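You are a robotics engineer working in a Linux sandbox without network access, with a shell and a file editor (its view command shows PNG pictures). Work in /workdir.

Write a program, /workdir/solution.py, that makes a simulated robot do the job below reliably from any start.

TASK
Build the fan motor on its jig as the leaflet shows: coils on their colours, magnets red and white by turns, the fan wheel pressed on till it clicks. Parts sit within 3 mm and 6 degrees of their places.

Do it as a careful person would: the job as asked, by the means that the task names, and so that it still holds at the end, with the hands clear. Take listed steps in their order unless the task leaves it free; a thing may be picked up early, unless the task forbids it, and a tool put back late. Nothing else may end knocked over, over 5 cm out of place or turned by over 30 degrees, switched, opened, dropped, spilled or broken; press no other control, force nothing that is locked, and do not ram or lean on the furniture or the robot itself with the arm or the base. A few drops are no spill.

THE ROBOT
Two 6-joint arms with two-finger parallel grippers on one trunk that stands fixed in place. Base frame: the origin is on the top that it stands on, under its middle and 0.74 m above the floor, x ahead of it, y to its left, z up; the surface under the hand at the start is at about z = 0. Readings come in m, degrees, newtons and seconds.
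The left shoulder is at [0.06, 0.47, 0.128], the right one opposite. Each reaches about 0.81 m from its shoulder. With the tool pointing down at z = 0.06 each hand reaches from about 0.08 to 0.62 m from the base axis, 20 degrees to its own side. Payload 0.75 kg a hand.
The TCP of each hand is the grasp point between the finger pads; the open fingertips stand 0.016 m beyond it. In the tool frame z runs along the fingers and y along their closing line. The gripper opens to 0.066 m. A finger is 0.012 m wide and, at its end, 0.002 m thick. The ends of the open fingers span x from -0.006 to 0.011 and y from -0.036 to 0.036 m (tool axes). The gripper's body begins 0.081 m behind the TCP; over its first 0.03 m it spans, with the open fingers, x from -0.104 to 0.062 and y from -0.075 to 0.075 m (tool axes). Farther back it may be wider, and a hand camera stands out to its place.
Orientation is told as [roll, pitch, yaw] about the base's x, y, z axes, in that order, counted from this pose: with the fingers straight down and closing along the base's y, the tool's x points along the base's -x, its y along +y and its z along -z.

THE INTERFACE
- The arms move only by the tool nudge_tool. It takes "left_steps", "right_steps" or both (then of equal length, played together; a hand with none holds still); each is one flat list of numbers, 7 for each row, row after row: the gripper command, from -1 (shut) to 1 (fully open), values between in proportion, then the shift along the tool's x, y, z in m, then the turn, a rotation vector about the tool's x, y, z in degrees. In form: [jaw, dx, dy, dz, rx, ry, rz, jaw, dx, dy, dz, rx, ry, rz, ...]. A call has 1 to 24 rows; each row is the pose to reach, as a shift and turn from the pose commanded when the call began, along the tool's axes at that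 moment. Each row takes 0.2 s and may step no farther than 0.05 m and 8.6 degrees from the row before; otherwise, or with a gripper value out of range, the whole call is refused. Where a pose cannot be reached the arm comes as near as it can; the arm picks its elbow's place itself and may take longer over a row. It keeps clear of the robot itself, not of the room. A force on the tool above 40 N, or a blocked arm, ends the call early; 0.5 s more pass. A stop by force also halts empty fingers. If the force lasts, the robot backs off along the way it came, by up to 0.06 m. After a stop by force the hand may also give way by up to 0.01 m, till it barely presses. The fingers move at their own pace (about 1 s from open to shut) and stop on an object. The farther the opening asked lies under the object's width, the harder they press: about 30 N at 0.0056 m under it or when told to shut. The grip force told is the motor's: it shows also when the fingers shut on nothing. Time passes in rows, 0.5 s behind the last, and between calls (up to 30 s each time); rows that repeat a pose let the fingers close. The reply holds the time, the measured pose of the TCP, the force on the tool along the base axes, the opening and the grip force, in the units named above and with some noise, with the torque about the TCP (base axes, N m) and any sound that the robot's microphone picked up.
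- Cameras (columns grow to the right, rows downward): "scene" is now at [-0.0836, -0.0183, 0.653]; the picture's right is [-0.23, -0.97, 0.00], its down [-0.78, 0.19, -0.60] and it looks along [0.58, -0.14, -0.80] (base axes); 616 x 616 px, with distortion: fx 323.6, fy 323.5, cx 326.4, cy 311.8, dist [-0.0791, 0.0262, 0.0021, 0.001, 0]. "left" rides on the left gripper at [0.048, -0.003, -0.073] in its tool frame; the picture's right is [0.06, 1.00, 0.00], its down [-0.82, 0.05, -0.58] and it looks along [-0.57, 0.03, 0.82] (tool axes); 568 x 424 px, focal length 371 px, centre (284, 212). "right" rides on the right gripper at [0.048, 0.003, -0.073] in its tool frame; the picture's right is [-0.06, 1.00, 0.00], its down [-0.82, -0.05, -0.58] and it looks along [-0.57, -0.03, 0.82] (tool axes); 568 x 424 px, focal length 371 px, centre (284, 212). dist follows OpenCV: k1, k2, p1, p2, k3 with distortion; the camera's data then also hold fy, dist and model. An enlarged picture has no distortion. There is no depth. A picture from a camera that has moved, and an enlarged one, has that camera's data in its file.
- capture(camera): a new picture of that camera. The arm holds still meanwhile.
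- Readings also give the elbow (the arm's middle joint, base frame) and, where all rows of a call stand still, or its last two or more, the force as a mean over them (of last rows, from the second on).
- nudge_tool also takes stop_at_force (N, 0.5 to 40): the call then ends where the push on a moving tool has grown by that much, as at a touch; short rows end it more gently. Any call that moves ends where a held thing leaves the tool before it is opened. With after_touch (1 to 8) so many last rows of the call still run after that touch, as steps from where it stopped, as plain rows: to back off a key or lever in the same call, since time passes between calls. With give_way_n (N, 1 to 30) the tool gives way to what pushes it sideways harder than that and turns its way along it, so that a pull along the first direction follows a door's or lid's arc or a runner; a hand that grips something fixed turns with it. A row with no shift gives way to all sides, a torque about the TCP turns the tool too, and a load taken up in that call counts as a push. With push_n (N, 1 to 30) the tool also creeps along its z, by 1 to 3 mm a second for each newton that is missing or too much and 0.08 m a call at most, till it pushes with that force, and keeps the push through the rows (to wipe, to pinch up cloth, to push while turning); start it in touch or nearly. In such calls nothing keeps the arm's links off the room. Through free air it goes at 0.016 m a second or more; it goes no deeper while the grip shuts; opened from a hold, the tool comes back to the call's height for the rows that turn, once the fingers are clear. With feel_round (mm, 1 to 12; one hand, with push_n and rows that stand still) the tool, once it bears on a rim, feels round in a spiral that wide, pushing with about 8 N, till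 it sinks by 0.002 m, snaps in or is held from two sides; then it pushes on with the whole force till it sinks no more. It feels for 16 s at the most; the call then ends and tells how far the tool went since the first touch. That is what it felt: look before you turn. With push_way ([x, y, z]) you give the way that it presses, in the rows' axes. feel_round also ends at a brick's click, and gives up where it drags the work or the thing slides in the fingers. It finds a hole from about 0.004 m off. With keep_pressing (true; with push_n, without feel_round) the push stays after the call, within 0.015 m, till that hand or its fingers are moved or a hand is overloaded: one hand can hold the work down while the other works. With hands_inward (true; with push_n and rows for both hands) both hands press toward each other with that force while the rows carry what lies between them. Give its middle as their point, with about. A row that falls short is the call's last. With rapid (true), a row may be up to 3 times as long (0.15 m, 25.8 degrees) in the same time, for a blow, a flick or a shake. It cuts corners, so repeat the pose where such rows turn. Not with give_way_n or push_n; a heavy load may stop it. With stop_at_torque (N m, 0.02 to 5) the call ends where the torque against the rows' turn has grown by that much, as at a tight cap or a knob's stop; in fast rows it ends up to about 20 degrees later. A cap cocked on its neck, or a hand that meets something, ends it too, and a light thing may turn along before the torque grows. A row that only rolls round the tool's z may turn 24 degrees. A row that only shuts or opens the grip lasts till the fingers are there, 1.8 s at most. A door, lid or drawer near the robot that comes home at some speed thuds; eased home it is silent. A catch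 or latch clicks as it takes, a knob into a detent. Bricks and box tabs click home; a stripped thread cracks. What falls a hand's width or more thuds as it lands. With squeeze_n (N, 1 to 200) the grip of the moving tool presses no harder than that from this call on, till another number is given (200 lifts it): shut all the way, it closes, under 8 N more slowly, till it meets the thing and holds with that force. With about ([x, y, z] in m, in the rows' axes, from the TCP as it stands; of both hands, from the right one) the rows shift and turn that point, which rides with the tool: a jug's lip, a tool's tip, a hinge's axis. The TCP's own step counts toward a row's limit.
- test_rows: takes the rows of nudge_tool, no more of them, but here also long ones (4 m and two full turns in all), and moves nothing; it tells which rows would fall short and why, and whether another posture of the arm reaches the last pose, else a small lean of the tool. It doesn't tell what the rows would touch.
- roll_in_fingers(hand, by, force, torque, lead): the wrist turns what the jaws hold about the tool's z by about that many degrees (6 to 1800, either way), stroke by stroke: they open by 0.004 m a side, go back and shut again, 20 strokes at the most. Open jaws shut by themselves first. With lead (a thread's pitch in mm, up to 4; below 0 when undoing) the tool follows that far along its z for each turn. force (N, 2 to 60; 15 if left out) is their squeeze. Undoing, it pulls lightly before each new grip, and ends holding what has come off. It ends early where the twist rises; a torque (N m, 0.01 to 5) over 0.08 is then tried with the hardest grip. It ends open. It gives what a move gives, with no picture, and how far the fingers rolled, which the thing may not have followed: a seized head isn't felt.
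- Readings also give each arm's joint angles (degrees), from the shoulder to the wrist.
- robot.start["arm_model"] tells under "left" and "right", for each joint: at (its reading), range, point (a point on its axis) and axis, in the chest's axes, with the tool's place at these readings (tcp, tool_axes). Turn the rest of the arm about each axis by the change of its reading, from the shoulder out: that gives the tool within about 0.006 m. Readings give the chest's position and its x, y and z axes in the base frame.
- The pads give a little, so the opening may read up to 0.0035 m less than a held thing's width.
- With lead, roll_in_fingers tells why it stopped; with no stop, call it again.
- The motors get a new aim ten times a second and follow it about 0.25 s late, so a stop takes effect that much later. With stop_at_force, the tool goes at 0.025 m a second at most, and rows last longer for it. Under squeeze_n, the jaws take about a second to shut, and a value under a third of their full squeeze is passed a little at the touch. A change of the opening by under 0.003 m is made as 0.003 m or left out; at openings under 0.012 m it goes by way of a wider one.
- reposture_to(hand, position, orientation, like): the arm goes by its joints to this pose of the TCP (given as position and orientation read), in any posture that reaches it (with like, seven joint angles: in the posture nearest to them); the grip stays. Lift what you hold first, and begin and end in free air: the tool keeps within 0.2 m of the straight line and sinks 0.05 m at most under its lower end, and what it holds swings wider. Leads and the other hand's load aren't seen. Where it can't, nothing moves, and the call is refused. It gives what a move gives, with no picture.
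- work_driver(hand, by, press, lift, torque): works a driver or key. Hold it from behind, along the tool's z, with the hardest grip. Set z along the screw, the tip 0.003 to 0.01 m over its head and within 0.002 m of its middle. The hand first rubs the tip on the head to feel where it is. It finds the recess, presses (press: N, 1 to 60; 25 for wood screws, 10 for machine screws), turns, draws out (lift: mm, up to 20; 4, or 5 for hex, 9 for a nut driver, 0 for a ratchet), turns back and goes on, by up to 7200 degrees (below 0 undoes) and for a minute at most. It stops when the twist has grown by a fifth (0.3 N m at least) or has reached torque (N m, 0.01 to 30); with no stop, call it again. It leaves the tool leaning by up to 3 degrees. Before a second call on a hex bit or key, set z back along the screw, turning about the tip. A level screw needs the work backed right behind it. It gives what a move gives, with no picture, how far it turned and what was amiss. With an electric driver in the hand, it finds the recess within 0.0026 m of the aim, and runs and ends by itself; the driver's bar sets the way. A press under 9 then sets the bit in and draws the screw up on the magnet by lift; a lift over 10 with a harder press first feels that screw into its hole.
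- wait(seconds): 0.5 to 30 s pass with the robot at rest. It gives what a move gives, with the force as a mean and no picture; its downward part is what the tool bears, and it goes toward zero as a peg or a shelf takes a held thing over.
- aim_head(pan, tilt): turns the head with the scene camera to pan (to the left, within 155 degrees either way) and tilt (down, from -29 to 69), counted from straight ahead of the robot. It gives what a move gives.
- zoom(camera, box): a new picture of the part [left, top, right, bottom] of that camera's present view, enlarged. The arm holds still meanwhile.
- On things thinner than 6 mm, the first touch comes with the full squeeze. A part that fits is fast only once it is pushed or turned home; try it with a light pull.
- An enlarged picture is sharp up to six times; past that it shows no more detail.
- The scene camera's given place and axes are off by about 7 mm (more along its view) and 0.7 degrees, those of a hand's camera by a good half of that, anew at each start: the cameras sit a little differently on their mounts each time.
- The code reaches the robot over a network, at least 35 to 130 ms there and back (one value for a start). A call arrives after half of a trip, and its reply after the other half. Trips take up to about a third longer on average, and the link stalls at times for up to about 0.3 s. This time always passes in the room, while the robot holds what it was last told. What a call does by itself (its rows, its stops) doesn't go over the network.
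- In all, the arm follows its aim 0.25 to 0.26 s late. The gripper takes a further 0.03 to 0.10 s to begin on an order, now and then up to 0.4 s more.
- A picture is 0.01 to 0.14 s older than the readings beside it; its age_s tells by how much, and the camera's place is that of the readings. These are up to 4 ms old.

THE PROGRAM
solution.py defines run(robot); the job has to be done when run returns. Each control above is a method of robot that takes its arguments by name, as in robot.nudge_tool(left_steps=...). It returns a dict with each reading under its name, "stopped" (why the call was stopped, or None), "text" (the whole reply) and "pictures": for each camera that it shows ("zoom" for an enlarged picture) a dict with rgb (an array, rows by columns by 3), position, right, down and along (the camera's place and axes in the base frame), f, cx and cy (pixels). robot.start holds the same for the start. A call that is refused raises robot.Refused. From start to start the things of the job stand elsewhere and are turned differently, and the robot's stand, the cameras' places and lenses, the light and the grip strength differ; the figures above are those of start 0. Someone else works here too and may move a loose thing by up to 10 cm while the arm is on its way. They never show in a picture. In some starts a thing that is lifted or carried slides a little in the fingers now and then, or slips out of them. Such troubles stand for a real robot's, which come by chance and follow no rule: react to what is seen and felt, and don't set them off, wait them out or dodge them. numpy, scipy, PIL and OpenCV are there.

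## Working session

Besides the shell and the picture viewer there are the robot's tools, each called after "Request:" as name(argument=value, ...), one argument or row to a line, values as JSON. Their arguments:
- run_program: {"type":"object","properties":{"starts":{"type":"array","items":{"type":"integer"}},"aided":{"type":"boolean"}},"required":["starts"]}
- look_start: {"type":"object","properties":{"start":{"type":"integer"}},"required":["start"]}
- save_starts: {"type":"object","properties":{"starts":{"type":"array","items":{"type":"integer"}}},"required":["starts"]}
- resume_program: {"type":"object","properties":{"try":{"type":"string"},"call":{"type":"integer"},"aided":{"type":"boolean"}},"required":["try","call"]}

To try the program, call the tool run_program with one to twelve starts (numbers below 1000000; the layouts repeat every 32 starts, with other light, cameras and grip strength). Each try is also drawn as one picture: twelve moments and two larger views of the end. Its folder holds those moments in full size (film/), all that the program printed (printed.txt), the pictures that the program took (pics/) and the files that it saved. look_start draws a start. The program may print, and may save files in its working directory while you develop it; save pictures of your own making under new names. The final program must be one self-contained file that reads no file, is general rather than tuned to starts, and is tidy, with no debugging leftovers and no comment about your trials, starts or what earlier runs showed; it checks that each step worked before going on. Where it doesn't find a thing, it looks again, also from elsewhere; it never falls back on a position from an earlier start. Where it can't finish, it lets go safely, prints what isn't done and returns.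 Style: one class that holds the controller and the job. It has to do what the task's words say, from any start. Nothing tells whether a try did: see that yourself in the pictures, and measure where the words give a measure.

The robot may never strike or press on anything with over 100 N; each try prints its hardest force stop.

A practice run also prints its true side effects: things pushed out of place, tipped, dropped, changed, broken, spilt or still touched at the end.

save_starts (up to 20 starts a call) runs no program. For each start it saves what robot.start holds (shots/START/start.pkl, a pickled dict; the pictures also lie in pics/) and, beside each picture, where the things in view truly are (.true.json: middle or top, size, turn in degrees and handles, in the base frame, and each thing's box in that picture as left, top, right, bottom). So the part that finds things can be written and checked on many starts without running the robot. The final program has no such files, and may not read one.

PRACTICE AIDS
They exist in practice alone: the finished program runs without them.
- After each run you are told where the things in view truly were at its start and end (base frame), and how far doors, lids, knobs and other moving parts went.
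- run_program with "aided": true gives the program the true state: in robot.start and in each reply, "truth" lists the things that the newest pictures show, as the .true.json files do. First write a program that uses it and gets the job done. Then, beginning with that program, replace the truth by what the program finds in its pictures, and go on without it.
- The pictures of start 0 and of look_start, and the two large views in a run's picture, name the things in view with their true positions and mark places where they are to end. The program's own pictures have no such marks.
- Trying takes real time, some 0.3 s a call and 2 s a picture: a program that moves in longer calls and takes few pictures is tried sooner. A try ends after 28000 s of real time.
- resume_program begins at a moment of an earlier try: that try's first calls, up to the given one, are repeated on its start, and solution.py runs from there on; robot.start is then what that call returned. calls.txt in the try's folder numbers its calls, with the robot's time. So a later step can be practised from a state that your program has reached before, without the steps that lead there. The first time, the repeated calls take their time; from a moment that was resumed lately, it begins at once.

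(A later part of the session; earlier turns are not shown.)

Request:
run_program(
  starts=[160,161,162,163,164,165,166,167,168,169,170,171],
  aided=true,
)

```text
start 160: the program ran to its end; ended at 782 s after 763 calls; force stops 0; side effects: none; picture: runs/030_start160/film.png
truly, at the start (base frame, m): stator board middle [0.17, -0.012, 0.017], turned 92.0 degrees; red coil middle [0.341, 0.045, 0.008], turned -57.0 degrees; yellow coil middle [0.444, 0.068, 0.008], turned -79.0 degrees; blue coil middle [0.307, 0.183, 0.008], turned 11.0 degrees; red coil middle [0.291, 0.229, 0.008], turned -114.0 degrees; yellow coil middle [0.352, 0.147, 0.008], turned 53.0 degrees; blue coil middle [0.245, 0.194, 0.008], turned -102.0 degrees; red coil middle [0.486, 0.287, 0.008], turned 32.0 degrees; yellow coil middle [0.233, 0.296, 0.008], turned -66.0 degrees; blue coil middle [0.318, 0.335, 0.008], turned -37.0 degrees; double row bearing middle [0.349, 0.29, 0.006], turned 116.0 degrees; rotor disc middle [0.136, -0.235, 0.014], turned 36.0 degrees; red magnet middle [0.166, -0.342, 0.007], turned 170.0 degrees; white magnet middle [0.169, -0.536, 0.007], turned -168.0 degrees; red magnet middle [0.21, -0.417, 0.007], turned -76.0 degrees; white magnet middle [0.277, -0.397, 0.007], turned -77.0 degrees
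truly, at the end (base frame, m): stator board middle [0.341, -0.1, 0.029], turned -90.0 degrees; red coil middle [0.303, -0.1, 0.025], turned -38.0 degrees; yellow coil middle [0.376, -0.113, 0.025], turned -86.0 degrees; blue coil middle [0.376, -0.086, 0.025], turned 1.0 degrees; red coil middle [0.359, -0.066, 0.025], turned -116.0 degrees; yellow coil middle [0.312, -0.124, 0.025], turned 37.0 degrees; blue coil middle [0.333, -0.137, 0.025], turned 156.0 degrees; red coil middle [0.359, -0.133, 0.025], turned 13.0 degrees; yellow coil middle [0.334, -0.062, 0.025], turned -79.0 degrees; blue coil middle [0.311, -0.075, 0.025], turned -122.0 degrees; double row bearing middle [0.341, -0.099, 0.041], turned 85.0 degrees; rotor disc middle [0.341, -0.099, 0.048], turned 30.0 degrees; white magnet middle [0.341, -0.061, 0.045], turned -37.0 degrees; red magnet middle [0.307, -0.08, 0.045], turned -70.0 degrees; white magnet middle [0.308, -0.118, 0.045], turned 42.0 degrees; fan wheel middle [0.341, -0.099, 0.065], turned -50.0 degrees
The fan motor is built.
t=997 built 20 clicked True notseated 0 setdown 0

start 161: the program ran to its end; ended at 708 s after 714 calls; force stops 0; side effects: none; picture: runs/030_start161/film.png
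truly, at the start (base frame, m): stator board middle [0.251, 0.119, 0.017], turned -124.0 degrees; red coil middle [0.28, 0.365, 0.008], turned -90.0 degrees; yellow coil middle [0.366, 0.131, 0.008], turned 120.0 degrees; blue coil middle [0.479, 0.149, 0.008], turned 85.0 degrees; red coil middle [0.288, 0.301, 0.008], turned 171.0 degrees; yellow coil middle [0.343, 0.347, 0.008], turned -96.0 degrees; blue coil middle [0.224, 0.258, 0.008], turned 132.0 degrees; red coil middle [0.356, 0.406, 0.008], turned 53.0 degrees; yellow coil middle [0.232, 0.388, 0.008], turned -8.0 degrees; blue coil middle [0.155, 0.295, 0.008], turned -16.0 degrees; double row bearing middle [0.25, -0.186, 0.006], turned 146.0 degrees; rotor disc middle [0.127, -0.16, 0.014], turned 162.0 degrees; red magnet middle [0.264, -0.402, 0.007], turned -133.0 degrees; white magnet middle [0.052, -0.345, 0.007], turned -84.0 degrees; red magnet middle [0.426, -0.361, 0.007], turned -98.0 degrees; white magnet middle [0.233, -0.46, 0.007], turned -41.0 degrees
truly, at the end (base frame, m): stator board middle [0.34, -0.049, 0.029], turned -90.0 degrees; red coil middle [0.359, -0.017, 0.025], turned -80.0 degrees; yellow coil middle [0.311, -0.074, 0.025], turned 100.0 degrees; blue coil middle [0.333, -0.087, 0.025], turned 95.0 degrees; red coil middle [0.302, -0.049, 0.025], turned 142.0 degrees; yellow coil middle [0.376, -0.062, 0.025], turned -155.0 degrees; blue coil middle [0.375, -0.036, 0.025], turned 124.0 degrees; red coil middle [0.359, -0.082, 0.025], turned -3.0 degrees; yellow coil middle [0.333, -0.012, 0.025], turned 13.0 degrees; blue coil middle [0.311, -0.025, 0.025], turned -87.0 degrees; double row bearing middle [0.339, -0.049, 0.041], turned 146.0 degrees; rotor disc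 middle [0.339, -0.049, 0.048], turned 150.0 degrees; red magnet middle [0.305, -0.03, 0.045], turned -105.0 degrees; white magnet middle [0.371, -0.068, 0.045], turned -174.0 degrees; white magnet middle [0.339, -0.011, 0.045], turned -14.0 degrees; red magnet middle [0.371, -0.03, 0.045], turned -37.0 degrees
The fan motor is built.
t=931 built 20 clicked True notseated 0 setdown 0

start 162: the program ran to its end; ended at 604 s after 608 calls; force stops 0; side effects: none; picture: runs/030_start162/film.png
truly, at the start (base frame, m): stator board middle [0.152, 0.198, 0.017], turned 5.0 degrees; red coil middle [0.331, 0.252, 0.008], turned 109.0 degrees; yellow coil middle [0.257, 0.178, 0.008], turned 31.0 degrees; blue coil middle [0.411, 0.207, 0.008], turned 81.0 degrees; red coil middle [0.29, 0.222, 0.008], turned 164.0 degrees; yellow coil middle [0.414, 0.346, 0.008], turned 5.0 degrees; blue coil middle [0.293, 0.378, 0.008], turned -130.0 degrees; red coil middle [0.386, 0.421, 0.008], turned -85.0 degrees; yellow coil middle [0.236, 0.369, 0.008], turned -150.0 degrees; blue coil middle [0.27, 0.424, 0.008], turned -71.0 degrees; double row bearing middle [0.023, 0.282, 0.006], turned -26.0 degrees; rotor disc middle [0.166, 0.011, 0.014], turned -136.0 degrees; red magnet middle [0.156, -0.265, 0.007], turned 84.0 degrees; white magnet middle [0.22, -0.302, 0.007], turned 3.0 degrees; red magnet middle [0.247, -0.215, 0.007], turned -110.0 degrees; white magnet middle [0.22, -0.357, 0.007], turned 68.0 degrees
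truly, at the end (base frame, m): stator board middle [0.34, 0.0, 0.029], turned -90.0 degrees; red coil middle [0.359, 0.032, 0.025], turned 139.0 degrees; yellow coil middle [0.311, -0.024, 0.025], turned 21.0 degrees; blue coil middle [0.334, -0.038, 0.025], turned 91.0 degrees; red coil middle [0.303, 0.0, 0.025], turned 144.0 degrees; yellow coil middle [0.376, -0.013, 0.025], turned -64.0 degrees; blue coil middle [0.311, 0.024, 0.025], turned 134.0 degrees; red coil middle [0.359, -0.033, 0.025], turned -103.0 degrees; yellow coil middle [0.333, 0.037, 0.025], turned -119.0 degrees; blue coil middle [0.376, 0.013, 0.025], turned -121.0 degrees; double row bearing middle [0.34, 0.0, 0.041], turned 14.0 degrees; rotor disc middle [0.341, 0.0, 0.048], turned -151.0 degrees; red magnet middle [0.309, 0.02, 0.045], turned 75.0 degrees; white magnet middle [0.308, -0.018, 0.045], turned 0.0 degrees; red magnet middle [0.34, -0.038, 0.045], turned -85.0 degrees; fan wheel middle [0.341, 0.0, 0.065], turned -171.0 degrees
The fan motor is built.
t=811 built 20 clicked True notseated 0 setdown 0

start 163: the program ran to its end; ended at 617 s after 628 calls; force stops 0; side effects: none; picture: runs/030_start163/film.png
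truly, at the start (base frame, m): stator board middle [0.387, 0.113, 0.017], turned 1.0 degrees; red coil middle [0.063, 0.065, 0.008], turned -155.0 degrees; yellow coil middle [0.198, 0.168, 0.008], turned -102.0 degrees; blue coil middle [0.259, 0.172, 0.008], turned 103.0 degrees; red coil middle [0.173, 0.239, 0.008], turned -67.0 degrees; yellow coil middle [0.384, 0.328, 0.008], turned -96.0 degrees; blue coil middle [0.111, 0.166, 0.008], turned -25.0 degrees; red coil middle [0.444, 0.282, 0.008], turned 9.0 degrees; yellow coil middle [0.256, 0.246, 0.008], turned 176.0 degrees; blue coil middle [0.346, 0.258, 0.008], turned -122.0 degrees; double row bearing middle [0.151, -0.054, 0.006], turned 70.0 degrees; rotor disc middle [0.121, -0.211, 0.014], turned -38.0 degrees; red magnet middle [0.095, -0.351, 0.007], turned 118.0 degrees; white magnet middle [0.217, -0.392, 0.007], turned -28.0 degrees; red magnet middle [0.165, -0.331, 0.007], turned 41.0 degrees; white magnet middle [0.255, -0.463, 0.007], turned 59.0 degrees
truly, at the end (base frame, m): stator board middle [0.29, -0.051, 0.029], turned -90.0 degrees; yellow coil middle [0.283, -0.013, 0.025], turned -42.0 degrees; blue coil middle [0.261, -0.027, 0.025], turned 43.0 degrees; red coil middle [0.252, -0.05, 0.025], turned -76.0 degrees; yellow coil middle [0.261, -0.075, 0.025], turned -145.0 degrees; blue coil middle [0.284, -0.088, 0.025], turned 25.0 degrees; red coil middle [0.309, -0.018, 0.025], turned 29.0 degrees; yellow coil middle [0.325, -0.063, 0.025], turned 135.0 degrees; blue coil middle [0.326, -0.037, 0.025], turned -140.0 degrees; double row bearing middle [0.29, -0.051, 0.041], turned 49.0 degrees; rotor disc middle [0.29, -0.051, 0.048], turned -30.0 degrees; white magnet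 middle [0.258, -0.032, 0.045], turned 11.0 degrees; red magnet middle [0.257, -0.07, 0.045], turned 40.0 degrees; red magnet middle [0.291, -0.013, 0.045], turned -16.0 degrees; fan wheel middle [0.29, -0.051, 0.065], turned 170.0 degrees; parts bin middle [0.645, 0.48, 0.035], turned -91.0 degrees
The fan motor is built.
t=825 built 20 clicked True notseated 0 setdown 0

start 164: the program ran to its end; ended at 671 s after 650 calls; force stops 0; side effects: none; picture: runs/030_start164/film.png
truly, at the start (base frame, m): stator board middle [0.373, 0.06, 0.017], turned -59.0 degrees; red coil middle [0.195, 0.129, 0.008], turned -2.0 degrees; yellow coil middle [0.2, 0.198, 0.008], turned -127.0 degrees; blue coil middle [0.286, 0.211, 0.008], turned 121.0 degrees; red coil middle [0.371, 0.208, 0.008], turned -22.0 degrees; yellow coil middle [0.369, 0.268, 0.008], turned -15.0 degrees; blue coil middle [0.19, 0.254, 0.008], turned -79.0 degrees; red coil middle [0.463, 0.3, 0.008], turned -20.0 degrees; yellow coil middle [0.116, 0.258, 0.008], turned -116.0 degrees; blue coil middle [0.325, 0.312, 0.008], turned -123.0 degrees; double row bearing middle [0.196, -0.021, 0.006], turned -19.0 degrees; rotor disc middle [0.528, -0.406, 0.014], turned 92.0 degrees; red magnet middle [0.179, -0.351, 0.007], turned -53.0 degrees; white magnet middle [0.31, -0.497, 0.007], turned -119.0 degrees; red magnet middle [0.273, -0.439, 0.007], turned -78.0 degrees; white magnet middle [0.323, -0.554, 0.007], turned 29.0 degrees
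truly, at the end (base frame, m): stator board middle [0.34, -0.099, 0.029], turned -89.0 degrees; yellow coil middle [0.376, -0.112, 0.025], turned 14.0 degrees; blue coil middle [0.375, -0.085, 0.025], turned 112.0 degrees; red coil middle [0.358, -0.066, 0.025], turned -1.0 degrees; yellow coil middle [0.311, -0.124, 0.025], turned -44.0 degrees; blue coil middle [0.311, -0.075, 0.025], turned -139.0 degrees; red coil middle [0.302, -0.1, 0.025], turned -80.0 degrees; yellow coil middle [0.333, -0.061, 0.025], turned -86.0 degrees; blue coil middle [0.334, -0.137, 0.025], turned 20.0 degrees; double row bearing middle [0.34, -0.099, 0.041], turned -41.0 degrees; rotor disc middle [0.34, -0.1, 0.048], turned 151.0 degrees; red magnet middle [0.308, -0.12, 0.045], turned -43.0 degrees; white magnet middle [0.373, -0.08, 0.045], turned -79.0 degrees; red magnet middle [0.339, -0.062, 0.045], turned -48.0 degrees; white magnet middle [0.307, -0.081, 0.045], turned 109.0 degrees; red magnet middle [0.373, -0.118, 0.045], turned -38.0 degrees
The fan motor is built.
t=888 built 20 clicked True notseated 0 setdown 0

start 165: the program ran to its end; ended at 640 s after 650 calls; force stops 0; side effects: none; picture: runs/030_start165/film.png
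truly, at the start (base frame, m): stator board middle [0.192, 0.066, 0.017], turned -152.0 degrees; red coil middle [0.378, 0.101, 0.008], turned 84.0 degrees; yellow coil middle [0.351, 0.155, 0.008], turned 141.0 degrees; blue coil middle [0.276, 0.197, 0.008], turned 74.0 degrees; red coil middle [0.345, 0.356, 0.008], turned -96.0 degrees; yellow coil middle [0.326, 0.282, 0.008], turned 171.0 degrees; blue coil middle [0.073, 0.241, 0.008], turned -130.0 degrees; red coil middle [0.465, 0.455, 0.008], turned -80.0 degrees; yellow coil middle [0.239, 0.441, 0.008], turned -86.0 degrees; blue coil middle [0.286, 0.484, 0.008], turned 14.0 degrees; double row bearing middle [0.269, -0.158, 0.006], turned -27.0 degrees; rotor disc middle [0.087, -0.134, 0.014], turned -135.0 degrees; red magnet middle [0.305, -0.206, 0.007], turned 24.0 degrees; white magnet middle [0.188, -0.405, 0.007], turned 141.0 degrees; red magnet middle [0.231, -0.28, 0.007], turned -117.0 degrees; white magnet middle [0.268, -0.372, 0.007], turned -21.0 degrees
truly, at the end (base frame, m): stator board middle [0.339, 0.0, 0.029], turned -90.0 degrees; yellow coil middle [0.31, -0.025, 0.025], turned 131.0 degrees; red coil middle [0.302, 0.0, 0.025], turned -144.0 degrees; blue coil middle [0.31, 0.025, 0.025], turned -117.0 degrees; rotor disc middle [0.34, -0.001, 0.048], turned -151.0 degrees; red magnet middle [0.307, 0.018, 0.045], turned -110.0 degrees; white magnet middle [0.306, -0.019, 0.045], turned 7.0 degrees; fan wheel middle [0.34, -0.001, 0.065], turned -11.0 degrees; parts bin middle [0.695, 0.53, 0.035], turned -91.0 degrees; parts bin middle [0.695, -0.53, 0.035], turned -91.0 degrees; fan motor leaflet middle [0.556, 0.13, 0.133], turned -93.0 degrees
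The fan motor is built.
t=879 built 20 clicked True notseated 0 setdown 0

start 166: the program ran to its end; ended at 649 s after 719 calls; force stops 0; side effects: none; picture: runs/030_start166/film.png
truly, at the start (base frame, m): stator board middle [0.429, 0.205, 0.017], turned 67.0 degrees; red coil middle [0.199, 0.158, 0.008], turned 146.0 degrees; yellow coil middle [0.246, 0.107, 0.008], turned -106.0 degrees; blue coil middle [0.227, 0.241, 0.008], turned 30.0 degrees; red coil middle [0.346, 0.336, 0.008], turned 113.0 degrees; yellow coil middle [0.312, 0.19, 0.008], turned -103.0 degrees; blue coil middle [0.248, 0.305, 0.008], turned 175.0 degrees; red coil middle [0.457, 0.35, 0.008], turned -123.0 degrees; yellow coil middle [0.236, 0.354, 0.008], turned -27.0 degrees; blue coil middle [0.231, 0.463, 0.008], turned 99.0 degrees; double row bearing middle [0.398, -0.128, 0.006], turned -169.0 degrees; rotor disc middle [0.154, -0.119, 0.014], turned -29.0 degrees; red magnet middle [0.141, -0.236, 0.007], turned 6.0 degrees; white magnet middle [0.274, -0.276, 0.007], turned -73.0 degrees; red magnet middle [0.233, -0.308, 0.007], turned 2.0 degrees; white magnet middle [0.142, -0.314, 0.007], turned 176.0 degrees
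truly, at the end (base frame, m): stator board middle [0.29, -0.049, 0.029], turned -89.0 degrees; red coil middle [0.252, -0.05, 0.025], turned 147.0 degrees; yellow coil middle [0.326, -0.062, 0.025], turned -125.0 degrees; blue coil middle [0.284, -0.086, 0.025], turned 54.0 degrees; red coil middle [0.309, -0.017, 0.025], turned 124.0 degrees; yellow coil middle [0.261, -0.074, 0.025], turned -109.0 degrees; blue coil middle [0.325, -0.036, 0.025], turned 146.0 degrees; red coil middle [0.309, -0.082, 0.025], turned 167.0 degrees; yellow coil middle [0.283, -0.012, 0.025], turned -8.0 degrees; blue coil middle [0.26, -0.026, 0.025], turned -20.0 degrees; rotor disc middle [0.29, -0.05, 0.048], turned -29.0 degrees; red magnet middle [0.323, -0.031, 0.045], turned -5.0 degrees; white magnet middle [0.258, -0.069, 0.045], turned -62.0 degrees; red magnet middle [0.258, -0.032, 0.045], turned 33.0 degrees; white magnet middle [0.29, -0.012, 0.045], turned 103.0 degrees; fan wheel middle [0.29, -0.05, 0.065], turned -89.0 degrees
The fan motor is built.
t=845 built 20 clicked True notseated 0 setdown 0

start 167: the program ran to its end; ended at 719 s after 700 calls; force stops 0; side effects: none; picture: runs/030_start167/film.png
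truly, at the start (base frame, m): stator board middle [0.133, 0.114, 0.017], turned 161.0 degrees; red coil middle [0.241, 0.243, 0.008], turned -54.0 degrees; yellow coil middle [0.336, 0.342, 0.008], turned -54.0 degrees; blue coil middle [0.498, 0.357, 0.008], turned -89.0 degrees; red coil middle [0.427, 0.404, 0.008], turned -58.0 degrees; yellow coil middle [0.323, 0.425, 0.008], turned 100.0 degrees; blue coil middle [0.306, 0.285, 0.008], turned -59.0 degrees; red coil middle [0.23, 0.434, 0.008], turned -115.0 degrees; yellow coil middle [0.345, 0.471, 0.008], turned -103.0 degrees; blue coil middle [0.437, 0.452, 0.008], turned 120.0 degrees; double row bearing middle [0.44, 0.573, 0.006], turned 101.0 degrees; rotor disc middle [0.198, -0.061, 0.014], turned 105.0 degrees; red magnet middle [0.065, -0.163, 0.007], turned 130.0 degrees; white magnet middle [0.171, -0.35, 0.007], turned -171.0 degrees; red magnet middle [0.269, -0.189, 0.007], turned -109.0 degrees; white magnet middle [0.31, -0.322, 0.007], turned -166.0 degrees
truly, at the end (base frame, m): stator board middle [0.341, 0.1, 0.029], turned -90.0 degrees; red coil middle [0.302, 0.1, 0.025], turned -74.0 degrees; blue coil middle [0.311, 0.124, 0.025], turned -139.0 degrees; yellow coil middle [0.312, 0.075, 0.025], turned 48.0 degrees; blue coil middle [0.334, 0.062, 0.025], turned -39.0 degrees; rotor disc middle [0.341, 0.099, 0.048], turned 150.0 degrees; red magnet middle [0.308, 0.08, 0.045], turned 115.0 degrees; white magnet middle [0.309, 0.118, 0.045], turned -109.0 degrees; white magnet middle [0.341, 0.061, 0.045], turned -77.0 degrees; fan wheel middle [0.341, 0.099, 0.065], turned 171.0 degrees; parts bin middle [0.695, -0.43, 0.035], turned -91.0 degrees
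The fan motor is built.
t=977 built 20 clicked True notseated 0 setdown 4

start 168: the program ran to its end; ended at 738 s after 741 calls; force stops 0; side effects: none; picture: runs/030_start168/film.png
truly, at the start (base frame, m): stator board middle [0.518, 0.142, 0.017], turned 33.0 degrees; red coil middle [0.138, 0.02, 0.008], turned -4.0 degrees; yellow coil middle [0.196, 0.164, 0.008], turned -149.0 degrees; blue coil middle [0.244, 0.087, 0.008], turned -171.0 degrees; red coil middle [0.382, 0.14, 0.008], turned -104.0 degrees; yellow coil middle [0.351, 0.205, 0.008], turned -11.0 degrees; blue coil middle [0.111, 0.189, 0.008], turned 177.0 degrees; red coil middle [0.436, 0.246, 0.008], turned -85.0 degrees; yellow coil middle [0.074, 0.265, 0.008], turned 147.0 degrees; blue coil middle [0.296, 0.217, 0.008], turned 132.0 degrees; double row bearing middle [0.256, -0.239, 0.006], turned -74.0 degrees; rotor disc middle [0.503, -0.491, 0.014], turned -89.0 degrees; red magnet middle [0.156, -0.341, 0.007], turned -58.0 degrees; white magnet middle [0.18, -0.455, 0.007], turned 64.0 degrees; red magnet middle [0.279, -0.44, 0.007], turned -52.0 degrees; white magnet middle [0.279, -0.538, 0.007], turned 87.0 degrees
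truly, at the end (base frame, m): stator board middle [0.34, -0.099, 0.029], turned -90.0 degrees; red coil middle [0.302, -0.1, 0.025], turned -14.0 degrees; yellow coil middle [0.375, -0.112, 0.025], turned -179.0 degrees; blue coil middle [0.334, -0.136, 0.025], turned 105.0 degrees; red coil middle [0.36, -0.132, 0.025], turned -134.0 degrees; yellow coil middle [0.311, -0.124, 0.025], turned -37.0 degrees; blue coil middle [0.311, -0.074, 0.025], turned 133.0 degrees; red coil middle [0.359, -0.067, 0.025], turned -84.0 degrees; yellow coil middle [0.333, -0.061, 0.025], turned -160.0 degrees; blue coil middle [0.376, -0.086, 0.025], turned 131.0 degrees; double row bearing middle [0.34, -0.099, 0.041], turned -77.0 degrees; rotor disc middle [0.341, -0.099, 0.048], turned -31.0 degrees; red magnet middle [0.374, -0.119, 0.045], turned -50.0 degrees; white magnet middle [0.374, -0.081, 0.045], turned 164.0 degrees; red magnet middle [0.308, -0.118, 0.045], turned -4.0 degrees; white magnet middle [0.309, -0.08, 0.045], turned 175.0 degrees
The fan motor is built.
t=1010 built 20 clicked True notseated 0 setdown 0

start 169: the program ran to its end; ended at 657 s after 528 calls; force stops 2, the hardest at 40 N; side effects: none; picture: runs/030_start169/film.png
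truly, at the start (base frame, m): stator board middle [0.208, 0.101, 0.017], turned -109.0 degrees; red coil middle [0.073, 0.159, 0.008], turned 15.0 degrees; yellow coil middle [0.332, 0.16, 0.008], turned -110.0 degrees; blue coil middle [0.436, 0.202, 0.008], turned 62.0 degrees; red coil middle [0.348, 0.22, 0.008], turned -122.0 degrees; yellow coil middle [0.477, 0.372, 0.008], turned -21.0 degrees; blue coil middle [0.115, 0.353, 0.008], turned -29.0 degrees; red coil middle [0.45, 0.444, 0.008], turned -77.0 degrees; yellow coil middle [0.384, 0.357, 0.008], turned -2.0 degrees; blue coil middle [0.386, 0.447, 0.008], turned -40.0 degrees; double row bearing middle [0.479, 0.008, 0.006], turned -65.0 degrees; rotor disc middle [0.175, -0.069, 0.014], turned 157.0 degrees; red magnet middle [0.165, -0.359, 0.007], turned 139.0 degrees; white magnet middle [0.296, -0.294, 0.007], turned 38.0 degrees; red magnet middle [0.282, -0.115, 0.007], turned -71.0 degrees; white magnet middle [0.424, -0.243, 0.007], turned -95.0 degrees
truly, at the end (base frame, m): stator board middle [0.341, 0.0, 0.029], turned -90.0 degrees; red coil middle [0.073, 0.159, 0.008], turned 15.0 degrees; yellow coil middle [0.332, 0.16, 0.008], turned -110.0 degrees; blue coil middle [0.436, 0.202, 0.008], turned 62.0 degrees; red coil middle [0.348, 0.22, 0.008], turned -122.0 degrees; yellow coil middle [0.477, 0.372, 0.008], turned -21.0 degrees; blue coil middle [0.115, 0.353, 0.008], turned -29.0 degrees; red coil middle [0.45, 0.444, 0.008], turned -77.0 degrees; yellow coil middle [0.384, 0.357, 0.008], turned -2.0 degrees; blue coil middle [0.386, 0.447, 0.008], turned -40.0 degrees; double row bearing middle [0.479, 0.008, 0.006], turned -65.0 degrees; rotor disc middle [0.175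, -0.069, 0.014], turned 157.0 degrees; red magnet middle [0.165, -0.359, 0.007], turned 139.0 degrees; white magnet middle [0.296, -0.294, 0.007], turned 38.0 degrees; red magnet middle [0.282, -0.115, 0.007], turned -71.0 degrees; white magnet middle [0.424, -0.243, 0.007], turned -95.0 degrees
Not done: stator board on the jig, red coil on the stator board, red coil on the stator board, red coil on the stator board, yellow coil on the stator board, yellow coil on the stator board, yellow coil on the stator board, blue coil on the stator board, blue coil on the stator board, blue coil on the stator board, bearing on the stator board, rotor disc on the stator board, red magnet on the rotor disc, red magnet on the rotor disc, red magnet on the rotor disc, white magnet on the rotor disc, white magnet on the rotor disc, white magnet on the rotor disc, fan wheel on the rotor disc.
t=926 built 1 clicked False notseated 3 setdown 3

start 170: the program ran to its end; ended at 681 s after 670 calls; force stops 0; side effects: none; picture: runs/030_start170/film.png
truly, at the start (base frame, m): stator board middle [0.411, 0.137, 0.017], turned 78.0 degrees; red coil middle [0.297, 0.185, 0.008], turned -99.0 degrees; yellow coil middle [0.24, 0.209, 0.008], turned -113.0 degrees; blue coil middle [0.35, 0.261, 0.008], turned -66.0 degrees; red coil middle [0.281, 0.273, 0.008], turned -122.0 degrees; yellow coil middle [0.363, 0.314, 0.008], turned -93.0 degrees; blue coil middle [0.155, 0.235, 0.008], turned 59.0 degrees; red coil middle [0.375, 0.354, 0.008], turned -93.0 degrees; yellow coil middle [0.107, 0.237, 0.008], turned -42.0 degrees; blue coil middle [0.196, 0.375, 0.008], turned -72.0 degrees; double row bearing middle [0.147, -0.058, 0.006], turned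 -36.0 degrees; rotor disc middle [0.299, -0.254, 0.014], turned 159.0 degrees; red magnet middle [0.107, -0.233, 0.007], turned -59.0 degrees; white magnet middle [0.309, -0.395, 0.007], turned -68.0 degrees; red magnet middle [0.253, -0.429, 0.007], turned 83.0 degrees; white magnet middle [0.174, -0.374, 0.007], turned -96.0 degrees
truly, at the end (base frame, m): stator board middle [0.341, -0.05, 0.029], turned -90.0 degrees; red coil middle [0.303, -0.05, 0.025], turned -119.0 degrees; yellow coil middle [0.334, -0.012, 0.025], turned -63.0 degrees; blue coil middle [0.377, -0.037, 0.025], turned -86.0 degrees; red coil middle [0.359, -0.017, 0.025], turned -102.0 degrees; yellow coil middle [0.377, -0.063, 0.025], turned -154.0 degrees; blue coil middle [0.334, -0.087, 0.025], turned -33.0 degrees; yellow coil middle [0.312, -0.074, 0.025], turned -33.0 degrees; blue coil middle [0.311, -0.025, 0.025], turned -153.0 degrees; rotor disc middle [0.34, -0.05, 0.048], turned 151.0 degrees; red magnet middle [0.372, -0.03, 0.045], turned -88.0 degrees; white magnet middle [0.34, -0.012, 0.045], turned -36.0 degrees; red magnet middle [0.308, -0.031, 0.045], turned 115.0 degrees; white magnet middle [0.308, -0.069, 0.045], turned -85.0 degrees; fan wheel middle [0.34, -0.05, 0.065], turned -170.0 degrees; parts bin middle [0.695, 0.48, 0.035], turned -91.0 degrees
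The fan motor is built.
t=902 built 20 clicked True notseated 0 setdown 0

start 171: the program ran to its end; ended at 718 s after 713 calls; force stops 0; side effects: none; picture: runs/030_start171/film.png
truly, at the start (base frame, m): stator board middle [0.185, 0.235, 0.017], turned -169.0 degrees; red coil middle [0.286, 0.353, 0.008], turned -110.0 degrees; yellow coil middle [0.242, 0.396, 0.008], turned -45.0 degrees; blue coil middle [0.346, 0.352, 0.008], turned -58.0 degrees; red coil middle [0.278, 0.477, 0.008], turned -22.0 degrees; yellow coil middle [0.362, 0.296, 0.008], turned 51.0 degrees; blue coil middle [0.186, 0.439, 0.008], turned 142.0 degrees; red coil middle [0.364, 0.512, 0.008], turned -5.0 degrees; yellow coil middle [0.309, 0.543, 0.008], turned 98.0 degrees; blue coil middle [0.192, 0.564, 0.008], turned -36.0 degrees; double row bearing middle [0.321, 0.223, 0.006], turned -23.0 degrees; rotor disc middle [0.504, -0.276, 0.014], turned 65.0 degrees; red magnet middle [0.251, -0.295, 0.007], turned 173.0 degrees; white magnet middle [0.211, -0.237, 0.007], turned -13.0 degrees; red magnet middle [0.365, -0.162, 0.007], turned -156.0 degrees; white magnet middle [0.135, -0.347, 0.007], turned 117.0 degrees
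truly, at the end (base frame, m): stator board middle [0.341, 0.1, 0.029], turned -90.0 degrees; blue coil middle [0.311, 0.124, 0.025], turned 38.0 degrees; red coil middle [0.302, 0.1, 0.025], turned -68.0 degrees; yellow coil middle [0.311, 0.076, 0.025], turned 26.0 degrees; blue coil middle [0.334, 0.062, 0.025], turned -95.0 degrees; rotor disc middle [0.341, 0.099, 0.048], turned 90.0 degrees; white magnet middle [0.309, 0.118, 0.045], turned 16.0 degrees; red magnet middle [0.309, 0.08, 0.045], turned 75.0 degrees; white magnet middle [0.342, 0.062, 0.045], turned -82.0 degrees; fan wheel middle [0.341, 0.099, 0.065], turned 50.0 degrees; parts bin middle [0.695, -0.43, 0.035], turned -91.0 degrees; parts bin middle [0.695, 0.63, 0.035], turned -91.0 degrees
The fan motor is built.
t=961 built 20 clicked True notseated 0 setdown 3
```

```bash
cd /workdir && python3 rep.py 030 200 | head -80; wc -l src/*.py
```

```text
== 030_start160
#119    lock locate_loose red coil s0.00 n0 [0.0 0.0 0.0] [0.0 0.0 0.0]
#119 PRINT Trouble: the red coil is not where it was seen.
#119 FREE_HANDS [('left', None, 32.8), ('right', None, 65.6)]
#127 HUNTED red coil [474 280 -0] -> [('[443.0 209.5 0.7]', '', -2, 0, 0.97, [([0.455, 0.216, 0.008], [0.0, 0.016], 30.0, 0)])]  t=216
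#435    lower 4 floor 0 [1.5 -2.4 11.3] F [-1.8, 0.3, 3.3]
#444    lower 3 floor 0 [0.8 -0.9 8.8] F [1.1, -1.1, 2.0]
#453    lower 3 floor 0 [1.4 -3.2 12.3] F [1.5, -3.4, 6.9]
#459    lower 3 floor 0 [0.0 -1.9 10.2] F [-0.5, 1.7, 8.4]
#469    lower 3 floor 0 [1.2 -1.4 11.4] F [-1.1, 1.7, 3.1]
#477    lower 3 floor 0 [1.1 -2.1 11.2] F [2.5, -2.6, 6.1]
#491    lower 8 floor 0 [-1.1 -1.3 1.0] F [0.4, -2.6, 2.0]
#723 TURNED 8 0.1 [([0.34, -0.099, 0.048], [0.035, 0.062], 30.0, 0)]
#735    lock locate_held fan wheel s0.83 n64 [-0.3 -0.7 -4.7] [-0.4 -0.3 2.6]
#738    lock locate_held fan wheel s0.86 n66 [-0.4 -0.6 -4.7] [-0.4 -0.3 2.7]
#760 PRESSED True 14 []
#760 FREE_HANDS [('left', None, 66.0), ('right', None, 0.0)]
== 030_start161
#335    lock locate_loose blue coil s0.09 n7 [3.9 4.2 0.1] [-1.5 1.2 -0.1]
#335 PRINT Trouble: the blue coil is not where it was seen.
#335 FREE_HANDS [('left', None, 32.8), ('right', None, 66.0)]
#343 HUNTED blue coil [248 302 0] -> [('[261.8 317.6 1.2]', '', 0, 0, 0.98, [([0.267, 0.3, 0.008], [0.0, 0.016], 134.0, 0)])]  t=477
#639    lock locate_held white magnet s0.66 n45 [0.8 0.8 -1.5] [5.2 -3.0 -0.0]
#669 TURNED 8 0.9 [([0.339, -0.049, 0.048], [0.035, 0.062], 150.0, 0)]
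#711 PRESSED True 16 []
#711 FREE_HANDS [('left', None, 65.5), ('right', None, 0.0)]
== 030_start162
#348    lock locate_held bearing s0.70 n79 [-1.2 -3.5 -3.3] [-5.6 4.6 -0.0]
#562 TURNED 0 -1.4 [([0.341, 0.0, 0.048], [0.035, 0.062], -151.0, 0)]
#605 PRESSED True 14 []
#605 FREE_HANDS [('left', None, 66.0), ('right', None, 0.0)]
== 030_start163
#464 PICK red magnet right [101 -347 0] cost 10.7 lean -20 pick 70 place 10 lift 0 t=639
#585 TURNED 8 59.2 [([0.29, -0.05, 0.048], [0.035, 0.062], -30.0, 0)]
#625 PRESSED True 15 []
#625 FREE_HANDS [('left', None, 65.9), ('right', None, 0.0)]
== 030_start164
#204    lock locate_loose yellow coil s0.04 n3 [-3.4 4.1 4.2] [0.2 -0.2 0.0]
#204 PRINT Trouble: the yellow coil is not where it was seen.
#204 FREE_HANDS [('left', None, 65.7), ('right', None, 32.5)]
#213 HUNTED yellow coil [199 200 -0] -> [('[234.0 244.3 0.4]', '', 0, 0, 0.99, [([0.235, 0.245, 0.008], [0.0, 0.016], -127.0, 0)])]  t=326
#300    lock locate_held blue coil s0.68 n39 [0.5 -0.9 -0.9] [-5.3 -5.1 -0.0]
#305    lock locate_held blue coil s0.72 n49 [-0.9 0.5 -3.1] [2.7 3.9 -0.0]
#603 TURNED 0 61.7 [([0.34, -0.1, 0.048], [0.035, 0.062], 151.0, 0)]
#647 PRESSED True 17 []
#647 FREE_HANDS [('left', None, 65.8), ('right', None, 0.0)]
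== 030_start165
#602 TURNED 0 -0.7 [([0.339, -0.001, 0.048], [0.035, 0.062], -151.0, 0)]
#647 PRESSED True 18 []
#647 FREE_HANDS [('left', None, 0.0), ('right', None, 65.6)]
== 030_start166
#104    lower 6 floor 0 [0.5 -0.7 0.2] F [1.5, -2.7, 6.7]
#405    settle 10 [0.1 -0.3 1.7]
#674 TURNED 11 0.6 [([0.29, -0.05, 0.048], [0.035, 0.062], -30.0, 0)]
#716 PRESSED True 15 []
#716 FREE_HANDS [('left', None, 65.4), ('right', None, 0.0)]
== 030_start167
#374 SETDOWN red magnet [200 0]
#417    lock locate_loose red magnet s0.05 n3 [2.8 -1.0 -0.1] [0.1 0.2 0.1]
#417 PRINT Trouble: the red magnet is not where it was seen.
#417 FREE_HANDS [('left', None, 65.5), ('right', None, 31.8)]
#425 HUNTED red magnet [259 -186 0] -> [('[329.4 -216.3 -1.3]', '', 0, 1, 0.98, [([0.338, -0.221, 0.007], [0.0, 0.014], -115.0, 0)])]  t=639
#476 SETDOWN red magnet [200 0]
#529 SETDOWN white magnet [200 0]
#605 SETDOWN white magnet [200 0]
#658 TURNED 9 60.3 [([0.341, 0.1, 0.048], [0.035, 0.062], 150.0, 0)]
#697 PRESSED True 14 [([0.341, 0.099, 0.065], [0.053, 0.078], 171.0, 0)]
#697 FREE_HANDS [('left', None, 0.0), ('right', None, 66.1)]
== 030_start168
#410    lower 3 floor 0 [0.6 1.0 12.2] F [-0.4, 0.1, 12.2]
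#418    lower 3 floor 0 [0.5 1.0 12.0] F [-0.4, -0.5, 13.4]
#426    lower 3 floor 0 [-0.1 0.3 12.2] F [-0.3, -0.3, 13.2]
#436    lower 3 floor 0 [0.5 1.5 12.0] F [-2.1, -2.6, 9.4]
#445    lower 3 floor 0 [0.7 1.6 11.7] F [-0.4, -0.2, 10.9]
#456    lower 3 floor 0 [-0.1 1.2 11.9] F [-0.1, 0.1, 12.1]
#465    lower 3 floor 0 [0.2 1.3 11.8] F [0.3, 0.9, 11.6]
#474    lower 3 floor 0 [0.5 0.4 12.1] F [0.1, -0.6, 11.9]
#482    lower 3 floor 0 [-0.0 0.1 0.5] F [0.8, 0.3, 0.4]
#524    lock locate_held red magnet s0.97 n69 [0.2 0.1 -2.6] [0.2 1.2 -0.0]
#528    lock locate_held red magnet s0.95 n68 [0.1 0.3 -2.6] [-0.7 0.9 0.0]
  200 src/a_geometry.py
  315 src/b_vision.py
  182 src/c_parts.py
  196 src/d_motion.py
  234 src/e_look.py
   97 src/f_plan.py
  306 src/g_job.py
 1530 total
```

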